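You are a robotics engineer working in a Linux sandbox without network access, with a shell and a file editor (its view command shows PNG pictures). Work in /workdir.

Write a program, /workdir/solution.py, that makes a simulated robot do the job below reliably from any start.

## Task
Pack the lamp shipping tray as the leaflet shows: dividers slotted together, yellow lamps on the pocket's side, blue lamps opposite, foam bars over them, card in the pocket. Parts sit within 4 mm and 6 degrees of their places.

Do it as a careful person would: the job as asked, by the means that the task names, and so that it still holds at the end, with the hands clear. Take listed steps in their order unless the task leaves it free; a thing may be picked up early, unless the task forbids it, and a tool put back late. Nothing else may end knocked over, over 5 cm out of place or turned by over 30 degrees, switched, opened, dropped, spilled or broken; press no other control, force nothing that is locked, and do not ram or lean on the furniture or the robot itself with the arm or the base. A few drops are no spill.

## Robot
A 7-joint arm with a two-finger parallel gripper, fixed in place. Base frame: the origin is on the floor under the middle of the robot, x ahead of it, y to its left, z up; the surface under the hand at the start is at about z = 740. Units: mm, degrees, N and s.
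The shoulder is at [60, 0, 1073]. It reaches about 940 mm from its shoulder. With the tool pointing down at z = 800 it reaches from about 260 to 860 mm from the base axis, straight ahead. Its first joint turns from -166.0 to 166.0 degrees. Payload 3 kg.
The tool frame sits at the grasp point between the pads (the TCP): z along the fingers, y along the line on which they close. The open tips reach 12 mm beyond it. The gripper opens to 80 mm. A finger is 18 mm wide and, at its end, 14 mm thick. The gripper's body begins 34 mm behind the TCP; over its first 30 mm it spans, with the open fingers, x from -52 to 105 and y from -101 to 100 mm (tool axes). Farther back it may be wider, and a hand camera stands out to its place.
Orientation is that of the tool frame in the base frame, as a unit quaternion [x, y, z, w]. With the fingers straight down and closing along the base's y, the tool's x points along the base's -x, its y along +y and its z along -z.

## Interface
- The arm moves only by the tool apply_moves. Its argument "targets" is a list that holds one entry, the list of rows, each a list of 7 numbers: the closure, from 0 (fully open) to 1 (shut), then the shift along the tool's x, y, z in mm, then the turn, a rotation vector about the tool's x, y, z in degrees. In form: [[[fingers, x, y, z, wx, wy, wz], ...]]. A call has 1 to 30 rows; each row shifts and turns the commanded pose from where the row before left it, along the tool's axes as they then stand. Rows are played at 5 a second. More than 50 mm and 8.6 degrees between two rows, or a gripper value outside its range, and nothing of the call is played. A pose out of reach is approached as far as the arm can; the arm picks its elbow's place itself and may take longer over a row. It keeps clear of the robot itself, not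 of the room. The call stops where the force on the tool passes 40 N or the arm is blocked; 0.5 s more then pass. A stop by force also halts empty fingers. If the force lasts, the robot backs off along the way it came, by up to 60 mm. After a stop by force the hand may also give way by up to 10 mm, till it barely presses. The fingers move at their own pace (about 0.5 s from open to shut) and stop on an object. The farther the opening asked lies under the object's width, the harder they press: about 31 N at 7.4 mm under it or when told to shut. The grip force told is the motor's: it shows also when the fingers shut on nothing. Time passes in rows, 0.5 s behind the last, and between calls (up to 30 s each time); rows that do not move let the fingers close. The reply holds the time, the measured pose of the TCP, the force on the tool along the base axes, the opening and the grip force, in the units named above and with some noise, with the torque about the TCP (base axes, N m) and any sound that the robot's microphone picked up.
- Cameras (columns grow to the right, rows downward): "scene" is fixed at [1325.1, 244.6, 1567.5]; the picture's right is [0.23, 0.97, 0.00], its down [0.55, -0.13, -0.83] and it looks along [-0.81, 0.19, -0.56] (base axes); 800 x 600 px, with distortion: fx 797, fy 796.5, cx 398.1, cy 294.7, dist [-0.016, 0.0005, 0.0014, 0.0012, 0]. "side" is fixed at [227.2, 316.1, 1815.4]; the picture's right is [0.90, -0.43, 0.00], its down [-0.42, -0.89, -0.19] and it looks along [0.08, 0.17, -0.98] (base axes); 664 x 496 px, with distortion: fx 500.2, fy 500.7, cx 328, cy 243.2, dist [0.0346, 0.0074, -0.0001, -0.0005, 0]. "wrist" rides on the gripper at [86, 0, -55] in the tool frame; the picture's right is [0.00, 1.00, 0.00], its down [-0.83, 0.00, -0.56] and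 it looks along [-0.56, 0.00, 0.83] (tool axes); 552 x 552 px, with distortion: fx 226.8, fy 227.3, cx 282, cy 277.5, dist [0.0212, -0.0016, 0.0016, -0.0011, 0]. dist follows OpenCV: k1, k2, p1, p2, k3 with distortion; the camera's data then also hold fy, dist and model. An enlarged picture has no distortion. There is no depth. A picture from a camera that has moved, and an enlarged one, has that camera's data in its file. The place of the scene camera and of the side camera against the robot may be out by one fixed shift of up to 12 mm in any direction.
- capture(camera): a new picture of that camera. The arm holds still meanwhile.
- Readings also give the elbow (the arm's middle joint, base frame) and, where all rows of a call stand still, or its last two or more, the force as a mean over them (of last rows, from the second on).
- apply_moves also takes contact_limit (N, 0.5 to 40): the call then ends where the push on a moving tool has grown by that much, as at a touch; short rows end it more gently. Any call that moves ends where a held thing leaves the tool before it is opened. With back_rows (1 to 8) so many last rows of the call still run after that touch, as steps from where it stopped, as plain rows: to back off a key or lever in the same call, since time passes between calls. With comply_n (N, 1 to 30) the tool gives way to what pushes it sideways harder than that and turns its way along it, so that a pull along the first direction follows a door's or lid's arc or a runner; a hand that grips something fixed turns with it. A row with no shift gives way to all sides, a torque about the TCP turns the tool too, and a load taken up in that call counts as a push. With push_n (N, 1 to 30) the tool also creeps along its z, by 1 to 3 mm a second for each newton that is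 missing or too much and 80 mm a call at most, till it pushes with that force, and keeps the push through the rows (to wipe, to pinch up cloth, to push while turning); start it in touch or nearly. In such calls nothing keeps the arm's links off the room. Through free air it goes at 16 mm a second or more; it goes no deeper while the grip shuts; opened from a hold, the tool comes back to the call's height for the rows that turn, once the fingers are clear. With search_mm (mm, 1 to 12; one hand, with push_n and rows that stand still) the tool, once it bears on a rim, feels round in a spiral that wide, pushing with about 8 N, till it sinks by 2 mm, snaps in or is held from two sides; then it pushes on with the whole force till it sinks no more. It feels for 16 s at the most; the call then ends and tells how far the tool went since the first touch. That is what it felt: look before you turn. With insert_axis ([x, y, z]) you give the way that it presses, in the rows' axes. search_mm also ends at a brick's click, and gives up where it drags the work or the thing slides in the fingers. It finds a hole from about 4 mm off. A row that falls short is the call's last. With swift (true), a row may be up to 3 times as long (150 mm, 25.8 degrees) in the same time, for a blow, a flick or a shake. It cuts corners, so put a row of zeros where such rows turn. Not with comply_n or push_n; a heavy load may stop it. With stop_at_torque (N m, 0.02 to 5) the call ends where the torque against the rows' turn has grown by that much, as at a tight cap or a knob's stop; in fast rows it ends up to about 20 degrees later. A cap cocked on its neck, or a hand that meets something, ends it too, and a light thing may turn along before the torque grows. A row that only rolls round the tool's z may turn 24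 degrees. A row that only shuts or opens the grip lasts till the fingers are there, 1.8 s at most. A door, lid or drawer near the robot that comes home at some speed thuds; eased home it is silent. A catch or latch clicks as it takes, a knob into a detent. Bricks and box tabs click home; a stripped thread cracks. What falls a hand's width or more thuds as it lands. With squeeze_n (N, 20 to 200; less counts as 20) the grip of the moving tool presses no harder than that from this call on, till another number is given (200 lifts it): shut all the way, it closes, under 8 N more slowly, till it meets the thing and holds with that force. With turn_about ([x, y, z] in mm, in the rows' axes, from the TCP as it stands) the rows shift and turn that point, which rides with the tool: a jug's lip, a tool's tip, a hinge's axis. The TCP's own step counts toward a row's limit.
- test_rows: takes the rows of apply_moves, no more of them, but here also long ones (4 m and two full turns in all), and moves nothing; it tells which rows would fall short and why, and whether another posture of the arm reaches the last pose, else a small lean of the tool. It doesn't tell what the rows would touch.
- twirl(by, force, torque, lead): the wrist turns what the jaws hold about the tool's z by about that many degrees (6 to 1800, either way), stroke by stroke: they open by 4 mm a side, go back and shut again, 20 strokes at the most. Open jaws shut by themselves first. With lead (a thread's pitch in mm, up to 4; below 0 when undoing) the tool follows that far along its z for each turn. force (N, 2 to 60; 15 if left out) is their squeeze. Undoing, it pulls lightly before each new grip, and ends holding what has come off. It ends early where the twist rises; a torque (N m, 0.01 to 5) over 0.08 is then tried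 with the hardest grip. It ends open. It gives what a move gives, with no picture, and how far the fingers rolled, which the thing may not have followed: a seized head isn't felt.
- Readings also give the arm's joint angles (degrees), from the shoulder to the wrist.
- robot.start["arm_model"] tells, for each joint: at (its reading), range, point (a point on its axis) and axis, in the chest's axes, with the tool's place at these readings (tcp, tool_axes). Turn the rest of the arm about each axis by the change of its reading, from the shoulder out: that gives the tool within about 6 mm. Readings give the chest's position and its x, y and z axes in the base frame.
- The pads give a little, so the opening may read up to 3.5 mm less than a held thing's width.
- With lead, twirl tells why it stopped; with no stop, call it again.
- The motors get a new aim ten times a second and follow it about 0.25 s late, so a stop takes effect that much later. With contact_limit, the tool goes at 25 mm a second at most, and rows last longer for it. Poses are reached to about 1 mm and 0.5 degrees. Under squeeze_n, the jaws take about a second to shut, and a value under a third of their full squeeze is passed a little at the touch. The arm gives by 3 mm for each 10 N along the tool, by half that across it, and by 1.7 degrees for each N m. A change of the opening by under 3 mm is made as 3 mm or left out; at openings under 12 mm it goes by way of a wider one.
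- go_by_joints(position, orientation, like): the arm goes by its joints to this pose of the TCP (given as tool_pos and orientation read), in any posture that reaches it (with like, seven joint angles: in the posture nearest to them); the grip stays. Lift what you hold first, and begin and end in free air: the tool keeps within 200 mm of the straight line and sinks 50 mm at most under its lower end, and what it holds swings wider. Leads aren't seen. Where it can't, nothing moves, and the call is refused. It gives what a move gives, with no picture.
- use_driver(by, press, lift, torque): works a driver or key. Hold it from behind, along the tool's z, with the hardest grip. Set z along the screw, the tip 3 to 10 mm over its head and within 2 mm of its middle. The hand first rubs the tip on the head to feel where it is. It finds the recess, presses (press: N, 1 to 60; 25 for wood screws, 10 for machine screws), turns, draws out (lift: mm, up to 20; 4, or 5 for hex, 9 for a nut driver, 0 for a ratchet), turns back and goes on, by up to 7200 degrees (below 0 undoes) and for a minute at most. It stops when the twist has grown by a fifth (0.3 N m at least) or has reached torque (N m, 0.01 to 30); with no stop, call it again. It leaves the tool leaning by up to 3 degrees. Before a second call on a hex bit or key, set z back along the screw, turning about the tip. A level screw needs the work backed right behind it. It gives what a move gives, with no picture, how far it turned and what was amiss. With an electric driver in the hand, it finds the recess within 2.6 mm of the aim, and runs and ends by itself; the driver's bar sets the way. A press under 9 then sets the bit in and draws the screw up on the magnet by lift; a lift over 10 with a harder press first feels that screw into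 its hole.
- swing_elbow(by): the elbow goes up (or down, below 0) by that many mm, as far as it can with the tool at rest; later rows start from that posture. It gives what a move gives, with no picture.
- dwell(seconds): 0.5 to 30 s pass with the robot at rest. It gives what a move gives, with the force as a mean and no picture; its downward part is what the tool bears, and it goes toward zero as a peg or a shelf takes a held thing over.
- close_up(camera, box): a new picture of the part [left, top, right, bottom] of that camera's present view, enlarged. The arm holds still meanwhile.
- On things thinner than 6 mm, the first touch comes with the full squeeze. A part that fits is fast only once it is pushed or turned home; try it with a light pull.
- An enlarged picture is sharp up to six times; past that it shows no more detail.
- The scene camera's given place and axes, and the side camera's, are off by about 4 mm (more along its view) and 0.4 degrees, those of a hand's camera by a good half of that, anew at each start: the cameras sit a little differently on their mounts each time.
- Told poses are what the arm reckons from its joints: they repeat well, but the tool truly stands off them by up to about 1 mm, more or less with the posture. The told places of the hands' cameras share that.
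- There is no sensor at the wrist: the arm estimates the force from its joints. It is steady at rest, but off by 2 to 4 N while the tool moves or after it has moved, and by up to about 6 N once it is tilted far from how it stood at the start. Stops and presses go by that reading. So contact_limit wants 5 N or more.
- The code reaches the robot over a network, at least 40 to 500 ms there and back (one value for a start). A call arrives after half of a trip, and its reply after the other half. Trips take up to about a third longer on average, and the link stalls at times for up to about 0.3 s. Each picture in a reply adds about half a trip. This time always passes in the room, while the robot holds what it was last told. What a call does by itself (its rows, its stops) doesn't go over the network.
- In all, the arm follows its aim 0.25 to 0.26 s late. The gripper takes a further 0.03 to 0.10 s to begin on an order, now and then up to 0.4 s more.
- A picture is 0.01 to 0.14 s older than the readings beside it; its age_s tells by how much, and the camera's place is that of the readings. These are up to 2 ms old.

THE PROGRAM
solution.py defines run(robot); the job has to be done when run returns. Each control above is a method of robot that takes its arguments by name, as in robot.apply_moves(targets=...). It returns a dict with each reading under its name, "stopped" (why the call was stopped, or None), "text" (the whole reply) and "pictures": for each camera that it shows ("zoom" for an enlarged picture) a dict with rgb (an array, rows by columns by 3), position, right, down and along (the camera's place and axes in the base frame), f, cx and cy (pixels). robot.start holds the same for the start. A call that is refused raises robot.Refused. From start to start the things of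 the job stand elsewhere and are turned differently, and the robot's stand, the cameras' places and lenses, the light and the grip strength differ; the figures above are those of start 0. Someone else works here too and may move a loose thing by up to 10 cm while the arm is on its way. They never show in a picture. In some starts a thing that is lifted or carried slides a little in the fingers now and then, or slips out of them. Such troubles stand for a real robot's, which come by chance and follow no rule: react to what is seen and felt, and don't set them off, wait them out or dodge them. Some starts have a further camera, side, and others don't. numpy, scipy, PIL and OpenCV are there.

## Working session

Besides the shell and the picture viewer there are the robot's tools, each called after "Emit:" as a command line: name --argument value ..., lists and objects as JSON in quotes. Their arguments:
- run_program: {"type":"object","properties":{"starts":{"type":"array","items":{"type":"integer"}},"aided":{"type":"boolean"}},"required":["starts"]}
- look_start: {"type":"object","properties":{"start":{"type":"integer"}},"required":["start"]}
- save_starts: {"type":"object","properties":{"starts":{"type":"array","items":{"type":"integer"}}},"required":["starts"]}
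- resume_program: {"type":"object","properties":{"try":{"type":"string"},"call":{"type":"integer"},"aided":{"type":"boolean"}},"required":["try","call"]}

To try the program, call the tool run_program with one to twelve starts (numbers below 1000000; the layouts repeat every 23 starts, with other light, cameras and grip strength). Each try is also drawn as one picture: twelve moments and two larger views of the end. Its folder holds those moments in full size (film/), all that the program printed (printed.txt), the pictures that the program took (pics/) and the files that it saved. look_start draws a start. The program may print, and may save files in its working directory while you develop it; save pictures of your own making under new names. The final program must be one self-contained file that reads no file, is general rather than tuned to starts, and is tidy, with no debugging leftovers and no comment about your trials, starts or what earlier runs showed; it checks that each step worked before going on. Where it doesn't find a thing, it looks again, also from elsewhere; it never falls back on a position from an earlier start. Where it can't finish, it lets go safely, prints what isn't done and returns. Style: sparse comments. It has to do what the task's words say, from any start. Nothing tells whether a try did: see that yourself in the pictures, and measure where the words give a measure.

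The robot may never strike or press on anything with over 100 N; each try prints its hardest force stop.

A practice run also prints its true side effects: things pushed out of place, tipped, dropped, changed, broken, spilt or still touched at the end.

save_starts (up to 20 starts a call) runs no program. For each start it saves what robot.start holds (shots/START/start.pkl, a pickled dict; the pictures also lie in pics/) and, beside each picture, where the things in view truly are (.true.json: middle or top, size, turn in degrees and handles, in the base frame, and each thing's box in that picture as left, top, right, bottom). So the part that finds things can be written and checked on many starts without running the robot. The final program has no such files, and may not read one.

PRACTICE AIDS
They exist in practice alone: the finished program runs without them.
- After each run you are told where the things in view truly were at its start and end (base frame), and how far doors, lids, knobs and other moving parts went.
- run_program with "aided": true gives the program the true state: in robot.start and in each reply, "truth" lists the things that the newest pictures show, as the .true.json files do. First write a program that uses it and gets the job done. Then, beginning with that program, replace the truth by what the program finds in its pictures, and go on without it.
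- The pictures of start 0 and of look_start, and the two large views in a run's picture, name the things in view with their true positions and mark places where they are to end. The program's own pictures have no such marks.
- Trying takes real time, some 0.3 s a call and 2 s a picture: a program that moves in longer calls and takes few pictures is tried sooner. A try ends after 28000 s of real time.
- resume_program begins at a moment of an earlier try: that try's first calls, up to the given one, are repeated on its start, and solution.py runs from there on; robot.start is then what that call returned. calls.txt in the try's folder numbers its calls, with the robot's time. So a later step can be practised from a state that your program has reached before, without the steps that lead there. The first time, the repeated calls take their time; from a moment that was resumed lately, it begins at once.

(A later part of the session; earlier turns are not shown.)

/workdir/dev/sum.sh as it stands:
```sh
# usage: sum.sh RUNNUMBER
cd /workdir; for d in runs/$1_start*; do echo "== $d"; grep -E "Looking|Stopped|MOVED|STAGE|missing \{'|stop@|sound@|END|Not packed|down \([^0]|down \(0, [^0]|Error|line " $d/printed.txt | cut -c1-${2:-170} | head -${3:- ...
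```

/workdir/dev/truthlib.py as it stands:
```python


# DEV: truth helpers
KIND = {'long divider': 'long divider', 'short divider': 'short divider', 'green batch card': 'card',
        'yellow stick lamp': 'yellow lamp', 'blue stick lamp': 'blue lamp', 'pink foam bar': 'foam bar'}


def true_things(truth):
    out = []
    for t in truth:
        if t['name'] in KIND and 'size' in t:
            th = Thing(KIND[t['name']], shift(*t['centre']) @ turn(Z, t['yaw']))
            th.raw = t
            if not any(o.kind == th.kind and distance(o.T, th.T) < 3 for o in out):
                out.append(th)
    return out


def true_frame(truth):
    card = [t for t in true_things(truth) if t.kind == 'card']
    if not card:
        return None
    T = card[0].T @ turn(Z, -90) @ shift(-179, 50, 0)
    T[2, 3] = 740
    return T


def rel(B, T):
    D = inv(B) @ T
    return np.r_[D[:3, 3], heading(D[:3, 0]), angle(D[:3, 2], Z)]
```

```bash
cd /workdir; sh dev/sum.sh 051 170 14; sh dev/sum.sh 052 170 14
```

```text
== runs/051_start160
foam bar STAGE cost 69 G [-54.   7.   6.] [-0. -0. 90.] from [ -42. -133.    9. -177.    0.] to [ 120. -199.    9. -180.    0.] [call 315 p59 t530 real 337 cpu 116 492MB]
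END [call 380 p68 t635 real 376 cpu 120 492MB]
== runs/051_start161
foam bar STAGE cost 31 G [0. 0. 6.] [-0. -0. 90.] from [  20. -137.    9.  179.    0.] to [ 100. -220.    9.  180.    0.] [call 332 p59 t544 real 314 cpu 94 353MB]
END [call 400 p68 t651 real 354 cpu 99 353MB]
== runs/051_start162
long divider STAGE cost 157 G [108.5   7.5   0. ] [  -0. -127. -127.] from [361. -44.   2.  93.  90.] to [ 360. -259.    2.  -45.   90.] [call 45 p12 t63 real 122 cpu 54 
   stop@256: stopped in row 5: the held thing left the tool; the commanded pose is  [ 2.   1.1 -0.6]
Looking again: stopped in row 5: the held thing left the tool; the commanded pose is now the measured one
Looking again: something is in the way of the hand
yellow lamp STAGE cost 115 G [ 0.  0. 38.] [-0. 42.  0.] from [-379. -133.   16.   18.   90.] to [-380. -130.   57.   30.    0.] [call 407 p73 t721 real 404 cpu 142 497MB
foam bar STAGE cost 108 G [-54.   7.   6.] [-0. -0. 90.] from [   0. -131.    9.  180.    0.] to [ 200. -180.    9.  180.    0.] [call 474 p84 t848 real 450 cpu 147 497MB
END [call 540 p93 t962 real 490 cpu 152 497MB]
== runs/051_start163
   stop@331: stopped in row 2: the held thing left the tool; the commanded pose is  [ 1.1 -0.6 -0.7]
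foam bar STAGE cost 79 G [0. 0. 6.] [-0. -0. 90.] from [  39. -138.    9. -177.    0.] to [-100. -219.    9.  180.    0.] [call 341 p59 t670 real 338 cpu 93 357MB]
   MOVED by [-62.5  15.7   0.    2.1   0. ] 
foam bar STAGE cost 152 G [54.  7.  6.] [-9.  9. 90.] from [ -24. -126.    9. -175.    0.] to [-200. -239.    9.  180.    0.] [call 349 p61 t689 real 346 cpu 97 357MB]
END [call 417 p70 t817 real 388 cpu 101 357MB]
== runs/052_start164
long divider STAGE cost 111 G [-99.6   6.5  -0.3] [  -0. -130. -125.] from [356. -36.   6.  93.  98.] to [ 520. -259.    2.   45.   90.] [call 45 p12 t55 real 118 cpu 54 
END [call 406 p68 t645 real 347 cpu 97 393MB]
== runs/052_start165
blue lamp STAGE cost 153 G [-6.  0. 32.] [ -0. -55.   0.] from [-350.  153.   57.   75.    0.] to [-360. -170.   57.   45.    0.] [call 184 p36 t341 real 224 cpu 74 374MB
Looking again: something is in the way of the hand
blue lamp STAGE cost 144 G [ 0.  0. 38.] [ -0. -32.   0.] from [-350.  152.   57.  105.    0.] to [-360.   10.   57.   90.    0.] [call 233 p45 t414 real 267 cpu 97 440MB
foam bar STAGE cost 37 G [0. 0. 6.] [-0. -0. 90.] from [  33. -138.    9.  176.    0.] to [ 220. -180.    9.  180.    0.] [call 391 p72 t715 real 384 cpu 119 440MB]
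END [call 458 p81 t829 real 424 cpu 124 440MB]
== runs/052_start166
blue lamp STAGE cost 99 G [ 0.  0. 32.] [-0. 42.  0.] from [-347.  190.   57.  -60.    0.] to [-340.  -70.   57.   60.    0.] [call 192 p36 t324 real 218 cpu 71 360MB]
   stop@228: stopped in row 4: the held thing left the tool; the commanded pose is  [0.2 0.3 1.9]
Looking again: stopped in row 4: the held thing left the tool; the commanded pose is now the measured one
blue lamp STAGE cost 91 G [ 0.  0. 32.] [ -0. -90.   0.] from [-358. -114.   16.  -17.   90.] to [-360. -109.   57.   45.    0.] [call 264 p49 t427 real 287 cpu 103 445MB
   stop@278: stopped in row 8: the held thing left the tool; the commanded pose is  [-0.8  0.9  1.9]
Looking again: stopped in row 8: the held thing left the tool; the commanded pose is now the measured one
blue lamp STAGE cost 142 G [ 0.  0. 32.] [-0. 80.  0.] from [-386. -146.   16.  -58.   83.] to [-380. -199.   16.   61.   90.] [call 313 p58 t514 real 357 cpu 151 516MB]
   MOVED by [-5.3 -0.1  0.   0.3  0. ] 
foam bar STAGE cost 77 G [0. 0. 6.] [-0. -0. 90.] from [  37. -149.    9.  179.    0.] to [-100. -219.    9.  180.    0.] [call 483 p87 t815 real 476 cpu 178 516MB]
END [call 545 p96 t920 real 514 cpu 183 516MB]
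== runs/052_start167
   down (-2.5, 0) aim -3 height 0.3 [0.7 1.1 0. ] 3.2
   down (-2.5, 0) aim -3 height 32.4 [ 0.1 -2.3  1.7] 3.2
   down (2.5, 0) aim -3 height 33.5 [ 0.   0.5 -1.1] 3.2
   down (-5, 0) aim -3 height 34.0 [ 0.1  0.5 -0.3] 3.2
   down (0, 2) aim -3 height 0.4 [0.  0.6 1.2] 3.2
foam bar STAGE cost 53 G [-54.   0.   6.] [-9.  9. 90.] from [ -30. -129.    9. -180.    0.] to [  80. -220.    9.  180.    0.] [call 354 p59 t607 real 351 cpu 114 461MB]
   MOVED by [-49.4 -14.    0.  180.    0. ] 
END [call 426 p69 t728 real 396 cpu 120 461MB]
```

```bash
cd /workdir; ls; wc -l src/*.py; cat dev/mk.sh; ls runs | tail -5
```

```text
bak
dev
pics
runs
shots
solution.py
src
start0
v
  140 src/a_base.py
  122 src/b_arm.py
  488 src/c_plan.py
  186 src/d_cam.py
  318 src/e_fit.py
  252 src/f_find.py
  489 src/g_job.py
 1995 total
cd /workdir
if [ "$1" = final ]; then cat src/*.py | grep -v '#D$' > solution.py; else cat src/*.py dev/truthlib.py dev/spy.py $2 > solution.py; fi
python3 -c "import ast;ast.parse(open('/workdir/solution.py').read())"; wc -l solution.py
051_start163
052_start164
052_start165
052_start166
052_start167
```

```bash
cd /workdir; mkdir -p bak/src_ctx11; cp src/*.py bak/src_ctx11/; sh dev/mk.sh final; awk 'length>120' solution.py | wc -l; grep -nE 'dbg|spy|SPY|report|truth|open\(|pickle|#D' solution.py; grep -n '#' solution.py | head -80; sed -n 1,270p solution.py
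```

```text
1968 solution.py
0
16:# Length, thickness and height of each part as it sits in the tray.
24:# The tray's frame: origin on the bench under its middle, x along it, the pocket towards -y.
36:# Heights over a part's place: from where it is felt down, below which it has entered, from where it may drop in.
54:# ---------------------------------------------------------------- geometry
143:# ---------------------------------------------------------------- the arm
170:    straight = (skew < .14) & (abs(twist) < 40) & (abs(bend) < 24)  # a small swing of the elbow does the rest
247:        if 'force' in (self.follow([self.T] * 2) or ''):  # such a stop halts the fingers too
265:# ---------------------------------------------------------------- room for the hand
363:            off[1] /= 2  # it leans in the pocket, and its top edge is what shows
468:# ---------------------------------------------------------------- ways to hold the parts
753:# ---------------------------------------------------------------- pictures
755:# Hue, its tolerance, and the least and most strength of colour, all against the bench's grey.
939:# ---------------------------------------------------------------- what things look like
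1044:        areas.append((lattice(columns, [0], (-12, -26)), -.5))  # its white label
1126:# ---------------------------------------------------------------- fitting shapes to pictures
1257:# ---------------------------------------------------------------- finding things
1508:# ---------------------------------------------------------------- the job
1538:    # ------------------------------------------------------------ getting about
1577:    # ------------------------------------------------------------ looking
1684:            if grey and len(seen):  # with no colour to go by, far-off edges would mislead
1732:    # ------------------------------------------------------------ handling
"""Packs the lamp shipping tray in the leaflet's order. Units: mm, degrees, N."""
import collections
import copy
import functools
import itertools

import cv2
import numpy as np
from scipy.ndimage import binary_opening, gaussian_filter1d
from scipy.optimize import least_squares
from scipy.spatial import cKDTree
from scipy.spatial.transform import Rotation

X, Y, Z = np.eye(3)

# Length, thickness and height of each part as it sits in the tray.
SIZE = {'long divider': (227, 4, 50), 'short divider': (143, 4, 50),
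        'blue lamp': (32, 32, 114), 'yellow lamp': (32, 32, 114),
        'foam bar': (212, 47, 18), 'card': (60, 2, 75)}
LAMPS = ('blue lamp', 'yellow lamp')
DIVIDERS = ('long divider', 'short divider')
PLATES = (*DIVIDERS, 'card')

# The tray's frame: origin on the bench under its middle, x along it, the pocket towards -y.
RIM = 70
TRAY_OUTER, TRAY_INNER = (118.5, 76.5), (107.8, 65.8)
RACK_HALF, STAND_HALF = (58, 118), (84.5, 70)
GROOVES = (-54, 0, 54)
CELLS = (-81, -27, 27, 81)
PLACES = {'long divider': [(0, 0, 59)],
          'short divider': [(x, 0, 59) for x in GROOVES],
          'blue lamp': [(x, 33, 63) for x in CELLS],
          'yellow lamp': [(x, -33, 63) for x in CELLS],
          'foam bar': [(0, 33, 93), (0, -33, 93)],
          'card': [(-55, -78.4, 62.5)]}
# Heights over a part's place: from where it is felt down, below which it has entered, from where it may drop in.
ENTRY = {'long divider': 60, 'short divider': 60, 'blue lamp': 38, 'yellow lamp': 38, 'foam bar': 46, 'card': 52}
ENTERED = {'long divider': 31, 'short divider': 31, 'blue lamp': 12, 'yellow lamp': 12, 'foam bar': 36, 'card': 24}
DROP = {'foam bar': 20, 'card': 20}


class Trouble(Exception):
    """A step did not work; the job looks again and retries."""


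class Lost(Trouble):
    """A search of the whole bench did not turn up the next part."""


class Blocked(Trouble):
    """Something unseen held up the hand, so the same grasp is not worth another try."""


# ---------------------------------------------------------------- geometry

def pose(p=(0, 0, 0), R=np.eye(3)):
    T = np.eye(4)
    T[:3, :3], T[:3, 3] = R, p
    return T


def shift(x=0., y=0., z=0.):
    return pose((x, y, z))


def turn(axis, degrees=1.):
    return pose(R=Rotation.from_rotvec(np.multiply(axis, degrees), degrees=True).as_matrix())


def inv(T):
    return pose(-T[:3, :3].T @ T[:3, 3], T[:3, :3].T)


def put(T, points):
    return np.asarray(points, float) @ T[:3, :3].T + T[:3, 3]


def unit(v):
    return v / np.maximum(np.linalg.norm(v, axis=-1, keepdims=True), 1e-9)


def dot(u, v):
    return np.sum(u * v, axis=-1)


def wrap(degrees):
    return (degrees + 180) % 360 - 180


def raised(T, dz):
    return shift(z=dz) @ T


def moved(T, by):
    return shift(*by) @ T


def distance(A, B):
    return float(np.linalg.norm(A[:3, 3] - B[:3, 3]))


def angle(u, v):
    return float(np.degrees(np.arccos(np.clip(u @ v, -1, 1))))


def swung(T, u, v):
    """T turned about its own origin by the least turn that takes u to v."""
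    return pose(T[:3, 3], turn(unit(np.cross(u, v)), angle(u, v))[:3, :3] @ T[:3, :3])


def heading(v):
    return float(np.degrees(np.arctan2(v[1], v[0])))


def rotvec(R):
    return Rotation.from_matrix(R).as_rotvec(degrees=True)


def turn_between(A, B):
    return float(np.degrees(np.arccos(np.clip((np.sum(A[:3, :3] * B[:3, :3]) - 1) / 2, -1, 1))))


def lattice(*axes):
    return np.array(list(itertools.product(*axes)), float)


def span(a, b, step):
    return np.linspace(a, b, max(2, int(np.ceil(abs(b - a) / step)) + 1))


def corners(size):
    return lattice(*[(-s / 2, s / 2) for s in size])


FINGERS_DOWN = turn(X, 180)


def fingers_down(azimuth, lean=0.):
    """The tool with its x towards the azimuth, then leant about the closing line."""
    return turn(Z, azimuth) @ FINGERS_DOWN @ turn(Y, lean)


# ---------------------------------------------------------------- the arm

SHOULDER = np.array([60., 0., 1073.])
UPPER_ARM, FOREARM, WRIST_OFFSET, WRIST_TO_TCP = 326.6, 392.8, 88., 207.
FOREARM_BEND = np.radians(12.13)
REACH = 715.
ROLLS = np.radians(np.arange(-200., 111., 2.))


def posture(T):
    """The elbow-up posture for a tool pose, or None if it is out of reach."""
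    x, y, z, p = T[:3].T
    out = np.sin(ROLLS)[:, None] * y - np.cos(ROLLS)[:, None] * x
    wrist = p - WRIST_TO_TCP * z - WRIST_OFFSET * out
    d = wrist - SHOULDER
    stretch = np.linalg.norm(d, axis=1)
    s = np.minimum(stretch, UPPER_ARM + FOREARM)
    pitch = np.arccos(d[:, 2] / stretch) + FOREARM_BEND + np.arccos(
        np.clip((s * s + FOREARM ** 2 - UPPER_ARM ** 2) / (2 * s * FOREARM), -1, 1))
    ahead = unit(d * [1, 1, 0])
    forearm = np.sin(pitch)[:, None] * ahead + np.cos(pitch)[:, None] * Z
    hinge = np.cross(out, z)
    skew = abs(dot(hinge, forearm))
    side = np.cross(Z, ahead)
    twist = np.degrees(np.arctan2(dot(np.cross(side, hinge), forearm), dot(hinge, side)))
    bend = np.degrees(np.arctan2(np.cross(hinge, forearm) @ z, forearm @ z))
    bent = (skew < .03) & (abs(twist) < 140) & (bend > 5) & (bend < 170)
    straight = (skew < .14) & (abs(twist) < 40) & (abs(bend) < 24)  # a small swing of the elbow does the rest
    able = (bent | straight) & (stretch > 250) & (stretch < REACH) & (d[:, 0] > -400)
    if not able.any():
        return None
    k = np.argmin(np.where(able, abs(twist) + 200 * skew, np.inf))
    return dict(twist=twist[k], bend=bend[k], roll=np.degrees(ROLLS[k]), stretch=stretch[k],
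                wrist=wrist[k], forearm=forearm[k])


def lean_and_azimuth(T):
    z = T[:3, 2]
    lean = unit(np.cross(-Z, z)) * angle(-Z, z)
    return lean, heading((turn(-lean) @ T)[:3, 0])


def blend(A, B, step=45., swing=8., ease=False):
    """Poses from A to B in a straight line, turning the way that the last joint allows."""
    (lean_a, az_a), (lean_b, az_b) = lean_and_azimuth(A), lean_and_azimuth(B)
    sweep = wrap(az_b - az_a)
    if abs(sweep) > 15:
        rest_a, rest_b = (heading(T[:3, 3] - SHOULDER) + 225 for T in (A, B))
        sweep = wrap(az_b - rest_b) - wrap(az_a - rest_a) + wrap(rest_b - rest_a)
    n = int(max(1, np.ceil(distance(A, B) / step),
                np.ceil(np.hypot(sweep, np.linalg.norm(lean_b - lean_a)) / swing)))
    weights = np.r_[.25, .6, np.ones(n - 1), .6, .25] if ease and n > 1 else np.ones(n)
    return [shift(*(A[:3, 3] + t * (B[:3, 3] - A[:3, 3])))
            @ turn(lean_a + t * (lean_b - lean_a)) @ fingers_down(az_a + t * sweep)
            for t in np.cumsum(weights) / weights.sum()]


class Arm:
    def __init__(self, robot):
        self.robot = robot
        self.closure = 0.
        self.read(robot.start)

    def read(self, reply):
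        self.T = pose(reply['tool_pos'], Rotation.from_quat(reply['orientation']).as_matrix())
        self.width, self.squeeze = reply['grip_width'], reply['grip_force']
        self.joints = reply['joint angles']
        self.force = np.array(reply['wrist_force'])
        return reply['stopped']

    def command(self, control, **arguments):
        """Runs one of the robot's controls; returns why it was stopped or refused, or None."""
        try:
            return self.read(control(**arguments))
        except self.robot.Refused as refusal:
            return str(refusal)

    def follow(self, poses, **options):
        """Goes through the poses; returns why it stopped early, or None."""
        steps = [inv(A) @ B for A, B in zip([self.T] + poses, poses)]
        rows = [[self.closure, *S[:3, 3].tolist(), *rotvec(S[:3, :3]).tolist()] for S in steps]
        for k in range(0, len(rows), 30):
            stopped = self.command(self.robot.apply_moves, targets=[rows[k:k + 30]], **options)
            goal = poses[k:k + 30][-1]
            if stopped or distance(self.T, goal) > 15 or turn_between(self.T, goal) > 6:
                return stopped or 'the arm fell short'
        return None

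    def move(self, goal, step=45., **options):
        return self.follow(blend(self.T, goal, step), **options)

    def feel(self, goal, limit=8., step=4.):
        """A slow move that ends at a touch; tells whether it touched."""
        return self.move(goal, step, contact_limit=limit) is not None

    def settle(self, goal, within=.4):
        for _ in range(3):
            if distance(self.T, goal) < within and turn_between(self.T, goal) < .7 * within:
                break
            if self.move(goal):
                break

    def grip(self, width):
        self.closure = float(np.clip(1 - width / 80, 0, 1))
        if 'force' in (self.follow([self.T] * 2) or ''):  # such a stop halts the fingers too
            self.follow([self.T] * 2)

    def lift_elbow(self):
        if abs(self.joints[2]) > 30 and abs(self.joints[1]) > 12:
            self.command(self.robot.swing_elbow, by=200)

    @property
    def wound(self):
        return abs(self.joints[2]) > 80 or abs(self.joints[4]) > 110

    def unwind(self, T):
        """Goes to a pose in free air, in the arm's plain posture."""
        plain = [heading(T[:3, 3] - SHOULDER), 0, 0, 120, 0, 60, -45]
        self.command(self.robot.go_by_joints, position=T[:3, 3].tolist(), like=plain,
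                     orientation=Rotation.from_matrix(T[:3, :3]).as_quat().tolist())


# ---------------------------------------------------------------- room for the hand

def box_points(low, high, step=6.):
    grid = lattice(*[span(a, b, step) for a, b in zip(low, high)])
    return grid[(np.isclose(grid, low) | np.isclose(grid, high)).any(axis=1)]
```

```bash
cd /workdir; sed -n 1505,1968p solution.py
```

```text
    return points[cKDTree(np.vstack(solids)[:, :2]).query(points[:, :2])[0] > 9]


# ---------------------------------------------------------------- the job

LOOKOUTS = ((-110, 60), (-330, 60), (-330, -170), (-110, -170), (110, -170), (330, -170), (230, 10))
FURTHER_LOOKOUTS = ((460, 60), (460, -170), (250, -90), (80, 120), (0, -70), (-160, -20), (-290, -100),
                    (-260, 130), (-520, 60), (-520, -170))
BENCH_TOP = 740.
TRIES_PER_PART = 16
TRAY_VIEWS = ((0, 25), (330, -20), (270, 0), (225, -20), (180, 25))
NUDGES = ((0, 0), (-2.5, 0), (2.5, 0), (-5, 0), (0, 2), (0, -2), (5, 0))


def surroundings(kind, T, margin):
    return put(T, corners(np.add(SIZE[kind], 2 * margin)))


def way_out(grasp):
    """The direction in which the open hand leaves a part: as steeply up as the fingers allow."""
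    closing = grasp[:3, 1]
    return unit(Z - closing[2] * closing) if abs(closing[2]) < .8 else -grasp[:3, 2]


class Job:
    def __init__(self, robot):
        self.robot, self.arm = robot, Arm(robot)
        self.camera = HandCamera(self.arm)
        self.bench = None
        self.lookouts, self.aside, self.first_views = {}, 0, []
        self.last_seen = collections.defaultdict(list)
        self.held = None

    # ------------------------------------------------------------ getting about

    def travel(self, goal, load=None):
        poses = Room(self.bench).route(self.arm.T, goal, max(self.arm.width, 80 * (1 - self.arm.closure)), load)
        if poses is None:
            raise Trouble('no free way')
        stopped = self.arm.follow(poses)
        if stopped:
            raise Trouble(stopped)
        self.arm.lift_elbow()

    def unwind(self):
        """Turning the hand on its side can leave the arm wound up against its joints' limits."""
        arm = self.arm
        if arm.wound:
            arm.move(raised(arm.T, self.bench.top + 380 - arm.T[2, 3]))
            arm.unwind(self.lookout(-60, -170, 450))

    def lookout(self, x, y, height):
        B, room = self.bench.T, Room(self.bench)
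        eye = put(B, (x + self.aside, y, height))
        for back in range(0, 400, 20):
            T = self.camera.tool_pose(eye - back * unit((eye - SHOULDER) * [1, 1, 0]), heading(B[:3, 0]) + 270, 10)
            if posture(T) and room.clearance(T, 0) > 15:
                break
        return T

    def overview(self, spots=LOOKOUTS, height=380):
        """Pictures of the whole bench from above."""
        self.arm.closure = 1.
        if spots not in self.lookouts:
            self.lookouts[spots] = [self.lookout(x, y, height) for x, y in spots]
        views = []
        for T in self.lookouts[spots]:
            self.travel(T)
            self.arm.settle(T)
            views.append(self.camera.take())
        return views

    # ------------------------------------------------------------ looking

    def sight_tray(self):
        """The tray as a fixed camera sees it; the arm moves aside if it hides the tray."""
        pictures = self.robot.start['pictures']
        for swing in (-40, 80, -40, None):
            for name in ('scene', 'side'):
                found = name in pictures and find_tray(View(pictures[name], Camera()), BENCH_TOP)
                if found and found.edges > .5 and found.colour > .4:
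                    return found.T
            if swing is not None:
                self.arm.move(shift(*SHOULDER) @ turn(Z, swing) @ shift(*-SHOULDER) @ self.arm.T)
                pictures = {name: self.robot.capture(camera=name)['pictures'][name] for name in pictures}
        raise Trouble('no tray in sight')

    def leaflets(self, views):
        """The sheets that lean behind the tray and behind the neighbouring places."""
        turns, sheets = np.array([turn(Z, a) for a in range(-24, 25, 4)]), []
        for x in (0, -700, 700):
            points = lattice(span(x - 250, x + 250, 12), span(110, 280, 12), [0])
            found = find_fixture('leaflet', views, self.bench.T, points, turns, 12)
            if found.edges > .3 and found.colour > .35:
                sheets.append(put(found.T @ LEAFLET_LEAN, box_points((-212, 0, -2), (212, 299, 2), 8)))
            elif x == 0:
                raise Trouble('no leaflet in sight')
        return sheets

    def holder(self, kind, views):
        points = area_points(8)
        beside_tray = points[(abs(points[:, :2]) > (150, 110)).any(axis=1)]
        found = find_fixture(kind, views, self.bench.T, beside_tray, yaws(90), 8)
        if found.edges < .25:
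            raise Trouble(f'no {kind} in sight')
        return found.T

    def measure_tray(self, wide):
        """Looks at the tray from all sides, which also tells how the hand camera sits."""
        B, views = self.bench.T, []
        for azimuth, lean in TRAY_VIEWS:
            azimuth += heading(B[:3, 0])
            sight = (fingers_down(azimuth, lean) @ turn(Y, -20))[:3, 2]
            T = self.camera.tool_pose(put(B, (0, 0, RIM)) - 230 * sight, azimuth, lean)
            if np.isfinite(Room(self.bench).price(T, 0)):
                self.travel(T)
                views.append(self.camera.take(put(B, corners((250, 175, 0)) + (0, 0, RIM))))
        T, misfit = calibrate(wide + views, B)
        if len(views) < 3 or misfit > 1.2:
            raise Trouble('the tray could not be measured')
        return T, max((T, T @ turn(Z, 180)), key=lambda F: judge('pocket', views, F, .7).score)

    def explore(self):
        if self.bench:
            self.lookouts, self.aside = {}, RANDOM.uniform(-60, 60)
        self.bench = bench = Bench(self.sight_tray())
        views = self.overview()
        self.camera.learn_grey(views, put(bench.T, lattice(span(-400, 400, 10), span(-250, 130, 10), [0])))
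        bench.T = bench.tray = fit('tray', views, bench.T, on_bench(10, 1.5), slacks=(8, 4, 1.5)).T
        bench.sheets = self.leaflets(views)
        bench.T, bench.tray = self.measure_tray(views)
        bench.front = find_front(views, bench.T)
        bench.stand, bench.rack = self.holder('stand', views), self.holder('rack', views)
        bench.fixtures = [put(bench.stand, box_points((-84.5, -70, 0), (84.5, 70, 6))),
                          put(bench.stand, box_points((-82, -26, 0), (82, 26, 30))),
                          put(bench.rack, box_points((-58, -118, 0), (58, 118, 34)))]
        self.take_stock(views)
        self.first_views = views

    def missing(self, kind):
        return len(PLACES[kind]) - sum(thing.kind == kind for thing in self.bench.things)

    def unexplained(self, kind, views):
        bench = self.bench
        known = [(SHAPES[t.kind].colour, t.points()) for t in bench.things if t.kind == kind]
        known += [('wood', put(bench.tray, corners((240, 156, RIM)) + RIM / 2 * Z)),
                  ('wood', put(bench.stand, corners((170, 141, 6)) + 3 * Z))]
        return [view.without(known) for view in views]

    def enlist(self, kind, fits, least):
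        for f, near in sorted(fits, key=lambda pair: -pair[0].score):
            if f.edges > least and self.missing(kind) and not claimed(kind, f.T, self.bench):
                self.bench.things.append(Thing(kind, f.T, near[:3]))

    def lose_sight(self, thing):
        self.bench.things.remove(thing)
        self.last_seen[thing.kind].append(thing.T)

    def find(self, kind, views, earlier=()):
        """Finds the parts of a kind: first those that rest level, then any that have tumbled."""
        bench, rest = self.bench, self.unexplained(kind, views)
        poses = resting_guesses(kind, rest, bench)
        fits = candidates(kind, views, bench, best_guesses(kind, rest, poses, self.missing(kind) + 4, 25))
        self.enlist(kind, fits, .45)
        seen = np.reshape([T for T in self.last_seen[kind] if not claimed(kind, T, bench)], (-1, 4, 4))
        if self.missing(kind):
            fits += candidates(kind, views, bench, best_guesses(kind, rest, seen, self.missing(kind) + 2))
            self.enlist(kind, fits, .45)
        grey = SHAPES[kind].colour == 'grey'
        if grey and earlier and self.missing(kind):
            views = list(map(View.since, views, earlier))
        for _ in range(self.missing(kind)):
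            rest = self.unexplained(kind, views)
            rest = list(map(View.since, rest, earlier)) or rest
            if kind in LAMPS:
                poses = tumbled_lamps(kind, rest, bench.T)
            else:
                poses = tumbled_boards(kind, straight_edges(rest, bench.T, SIZE[kind][1:]))
                poses = np.concatenate([poses, resting_guesses(kind, rest, bench)])
            if grey and len(seen):  # with no colour to go by, far-off edges would mislead
                poses = poses[cKDTree(seen[:, :2, 3]).query(poses[:, :2, 3])[0] < 320]
            poses = poses[(poses @ np.c_[.9 * corners(SIZE[kind]), np.ones(8)].T)[:, 2].min(axis=1) > bench.top - 10]
            fits += candidates(kind, views, bench, best_guesses(kind, rest, poses, 10))
            self.enlist(kind, fits, .45)
            if not self.missing(kind):
                break
        self.enlist(kind, fits, .38)

    def take_stock(self, views):
        """Finds every part that is not in its place yet."""
        bench = self.bench
        loose = [thing for kind in PLACES for thing in bench.loose(kind)]
        for thing in loose:
            self.lose_sight(thing)
        for kind in filter(self.missing, PLACES):
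            self.find(kind, views, self.first_views)
        bench.clutter = map_clutter(views, bench)
        if any(map(self.missing, PLACES)):
            further = self.overview(FURTHER_LOOKOUTS, 320)
            for kind in filter(self.missing, PLACES):
                self.find(kind, further)
            bench.clutter = map_clutter(views, bench)

    def nearby(self, kind, view, T, but=None):
        """Fits of such a part where the view shows one resting near T."""
        poses = resting_guesses(kind, [view], self.bench)
        poses = poses[np.linalg.norm(poses[:, :3, 3] - T[:3, 3], axis=1) < 120]
        return [f for f, _ in candidates(kind, [view], self.bench, best_guesses(kind, [view], poses, 3, 25))
                if f.edges > .4 and not claimed(kind, f.T, self.bench, but)]

    def look_again(self, thing, view):
        """Corrects a part's pose from a new view; tells whether it is still about where it was."""
        kind, bench = thing.kind, self.bench
        stays = refine(kind, [view] + thing.views[:2], thing.T, bench)
        here = judge(kind, [view], stays.T, .4 if thing.tilt < 6 else .8)
        if kind == 'foam bar' or here.edges < .4:
            for f in self.nearby(kind, view, thing.T, thing):
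                if f.score > here.score + .04 and apart(kind, f.T, stays.T) > 5:
                    thing.T, thing.views = f.T, [view]
                    return False
        if here.edges < .3:
            raise Trouble(f'the {kind} is not where it was')
        close = apart(kind, stays.T, thing.T) < 8
        thing.T = stays.T
        thing.views.insert(0, view)
        return close

    # ------------------------------------------------------------ handling

    def choose(self, kind):
        bench, near, best = self.bench, self.arm.T, Plan()
        things = list(filter(bench.over_tray, bench.loose(kind))) or bench.loose(kind)
        if not things:
            raise Lost(f'no {kind} in sight')
        for thing in things:
            best = plan_packing(Room(bench, thing), thing, near, under=best.cost) or best
        if best.cost > 110:
            for thing in things:
                plan = plan_regrasp(bench, thing, near)
                if plan.cost + 40 < best.cost:
                    best = plan
        for planner, thing in itertools.product((plan_clearing, plan_slide), things):
            best = best or planner(bench, thing, near)
        if not best:
            bench.failed_grasps.clear()
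            raise Trouble(f'no {kind} within reach')
        return best

    def approach(self, plan):
        """Brings the open hand close to the part; tells whether the part is still there."""
        arm, thing, hold = self.arm, plan.thing, plan.hold
        grasp = plan.source @ hold.G
        out = way_out(grasp)
        near = next(d for d in range(8, 200, 3) if gap(thing.points(), moved(grasp, d * out), hand_boxes(0)[5:7]) > 8)
        arm.closure = 1 - hold.approach / 80
        self.travel(moved(grasp, (near + 50) * out))
        for step in range(2):
            if not self.look_again(thing, self.camera.take(surroundings(thing.kind, thing.T, 12) if step else None)):
                if step:
                    arm.move(moved(arm.T, 50 * out))
                return False
            plan.source = nearest_twin(thing.kind, thing.T, plan.source)
            goal = moved(plan.source @ hold.G, near * out)
            if not step:
                self.reach(goal, out, 3)
            arm.settle(goal)
        return True

    def reach(self, goal, out, within, step=4.):
        """Feels its way towards a part and backs out if it is held up; tells whether it touched."""
        arm = self.arm
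        touched = arm.feel(goal, 8, step)
        if distance(arm.T, goal) > within:
            arm.move(moved(arm.T, 50 * out))
            raise Blocked('something is in the way of the hand')
        return touched

    def holding(self, hold):
        least = hold.shut - 3 if hold.shut else max(.7, hold.width - 4)
        return least < self.arm.width < hold.width + 2.5 and self.arm.squeeze > 5

    def pick(self, plan):
        """Takes the part off the bench; gives the tool's pose in the part's frame."""
        arm, thing, hold = self.arm, plan.thing, plan.hold
        grasp = plan.source @ hold.G
        out = way_out(grasp)
        if not Room(self.bench, thing).carries(plan):
            arm.move(moved(arm.T, 40 * out))
            raise Trouble(f'no free way for the {thing.kind}')
        touched = self.reach(grasp, out, max(3, hold.short), 1.2 if hold.short else 3)
        if touched and not hold.short:
            arm.move(moved(arm.T, out))
        arm.grip(hold.shut)
        off = put(inv(grasp), arm.T[:3, 3])
        if not self.holding(hold):
            arm.grip(hold.approach)
            arm.move(moved(arm.T, 60 * out))
            raise Trouble(f'the fingers missed the {thing.kind}')
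        self.lose_sight(thing)
        self.held = plan
        plan.G = hold.G @ shift(off[0], 0, off[2])
        arm.feel(raised(arm.T, 10), 15)
        return plan.G

    def check_hold(self, plan, G):
        """Measures how the part sits in the fingers now."""
        kind, tool = plan.thing.kind, self.arm.T
        if not self.holding(plan.hold):
            raise Trouble(f'the {kind} slipped out')
        if kind not in LAMPS:
            return G
        T = tool @ inv(G)
        view = self.camera.take(surroundings(kind, T, 10))
        before, now = judge(kind, [view], T), fit(kind, [view], T, (2, 0, 4, 0, 4, 0), tool)
        if now.edges < max(.4, before.edges + .04):
            return G
        if angle(now.T[:3, 2], T[:3, 2]) > 4:
            return inv(now.T) @ tool
        slid = (inv(T) @ now.T)[2, 3]
        return raised(G, -slid) if abs(slid) > 4 else G

    def lower(self, plan, G):
        """Feels the held part down into its place or onto the bench."""
        arm, kind = self.arm, plan.thing.kind
        seat = raised(plan.target, -DROP.get(kind, 0)) if plan.final else plan.target
        room = Room(self.bench)
        end = next((d for d in range(-3, 20, 2)
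                    if room.clearance(raised(seat, d + plan.hold.short) @ G, plan.hold.release) > 1.5), 20)
        if not plan.final:
            arm.settle(raised(seat, 45) @ G)
            arm.feel(raised(seat, max(end, -1.5)) @ G, 7, 1.6)
            return seat
        for x, y in NUDGES:
            aim = seat @ shift(np.copysign(1, G[0, 3]) * x, y)
            if kind == 'card':
                aside = -3.4 * self.bench.tray[:3, 1]
                arm.settle(moved(raised(aim, ENTRY[kind]), aside) @ G)
                arm.feel(moved(raised(aim, 45), aside) @ G)
                arm.feel(raised(aim, 43) @ G)
            else:
                arm.settle(raised(aim, ENTRY[kind]) @ G)
            arm.feel(raised(aim, end) @ G, 8, 3)
            height = (arm.T @ inv(G))[2, 3] - seat[2, 3]
            if not self.holding(plan.hold):
                raise Trouble(f'the {kind} slipped out')
            if height < max(ENTERED[kind], end + 2):
                return seat
            arm.move(raised(aim, ENTRY[kind]) @ G)
        raise Trouble(f'the {kind} does not go in')

    def let_go(self, plan):
        arm = self.arm
        arm.grip(plan.hold.release)
        self.held = None
        out = way_out(arm.T)
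        arm.feel(moved(arm.T, 22 * out), 10)
        arm.move(moved(arm.T, 55 * out))

    def press_home(self, grasp):
        """Presses on a divider that was let go too high, as when it had sagged in the fingers."""
        arm, touch = self.arm, raised(grasp, 15)
        arm.grip(0)
        arm.feel(raised(touch, -3), 12, 2)
        height = arm.T[2, 3] - touch[2, 3]
        arm.move(raised(touch, 70))
        if height > 6:
            raise Trouble('the divider is not down')

    def confirm(self, plan, T):
        """Looks whether the part lies as it should."""
        kind, bench = plan.thing.kind, self.bench
        view = self.camera.take(surroundings(kind, T, 60 if plan.hold.slides else 25))
        fits = [refine(kind, [view], T @ shift(x), bench) for x in ((0, -54, 54) if kind == 'foam bar' else (0,))]
        found = max(fits + (self.nearby(kind, view, T) if plan.hold.slides else []), key=lambda f: f.score)
        if plan.final and distance(found.T, T) < 40:
            seated = fit(kind, [view], T, on_bench(1, .7), slacks=(1, .3), doubt=.01)
            if kind in PLATES or seated.edges > found.edges - (.15 if kind in LAMPS else .08):
                found = seated
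        if found.edges < .25:
            self.last_seen[kind].append(T)
            raise Trouble(f'the {kind} is not where it was put')
        bench.things.append(Thing(kind, found.T, [] if plan.final else [view]))

    def slide(self, plan):
        """Presses the fingertips on the part and draws it over the bench."""
        arm, G = self.arm, plan.hold.G
        start = plan.source @ G
        arm.feel(raised(start, -3), 6, 2)
        rise = arm.T[2, 3] - start[2, 3]
        stuck = rise > 6 or arm.follow(blend(arm.T, raised(plan.target @ G, rise), 4, 3), push_n=8)
        arm.move(raised(arm.T, 70))
        if stuck:
            raise Trouble(f'the {plan.thing.kind} does not slide')
        self.lose_sight(plan.thing)

    def advance(self, kind):
        """Moves one part of this kind into the tray, or to where it can be taken better."""
        plan = self.choose(kind)
        kind = plan.thing.kind
        try:
            if not self.approach(plan):
                return
            if plan.hold.slides:
                self.slide(plan)
                return self.confirm(plan, plan.target)
            G = self.pick(plan)
        except Trouble as trouble:
            self.bench.failed_grasps += [plan.source @ plan.hold.G] * (2 if isinstance(trouble, Blocked) else 1)
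            raise
        self.travel(plan.above @ G, (kind, G))
        seat = self.lower(plan, self.check_hold(plan, G))
        high = distance(self.arm.T, seat @ G) > 5
        self.let_go(plan)
        if high and plan.final and kind in DIVIDERS:
            self.press_home(seat @ G)
        self.confirm(plan, seat)

    def free_hand(self):
        """Puts back whatever is still held, or else sets it down where it is."""
        plan = self.held
        if plan:
            self.last_seen[plan.thing.kind].append(self.arm.T @ inv(plan.G))
        if plan and self.holding(plan.hold):
            plan.target, plan.final = plan.source, False
            try:
                self.travel(plan.above @ plan.G, (plan.thing.kind, plan.G))
                self.lower(plan, plan.G)
            except Trouble:
                self.arm.feel(raised(self.arm.T, self.bench.top + 15 - self.arm.T[2, 3]))
            self.let_go(plan)
        self.held = None
        self.arm.feel(raised(self.arm.T, 25), 12)

    def undone(self):
        """The kind of each part that is still to be packed, in the leaflet's order."""
        return [kind for kind in PLACES for _ in (self.bench.vacant(kind) if self.bench else PLACES[kind])]

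    def run(self):
        tries, upset = collections.Counter(), False
        while (undone := self.undone()) and tries[len(undone)] < TRIES_PER_PART:
            tries[len(undone)] += 1
            try:
                if self.bench:
                    self.unwind()
                if not self.first_views:
                    self.explore()
                elif upset:
                    self.take_stock(self.overview())
                upset = False
                if undone := self.undone():
                    self.advance(undone[0])
            except (Trouble, self.robot.Refused) as trouble:
                print('Looking again:', trouble)
                tries[len(undone)] += 3 * isinstance(trouble, Lost)
                upset = True
                self.free_hand()
        self.arm.move(raised(self.arm.T, 100))


def run(robot):
    job = Job(robot)
    job.run()
    undone = ', '.join(f'{n} x {kind}' for kind, n in collections.Counter(job.undone()).items())
    print(f'Not packed: {undone}' if undone else 'The tray is packed.')
```

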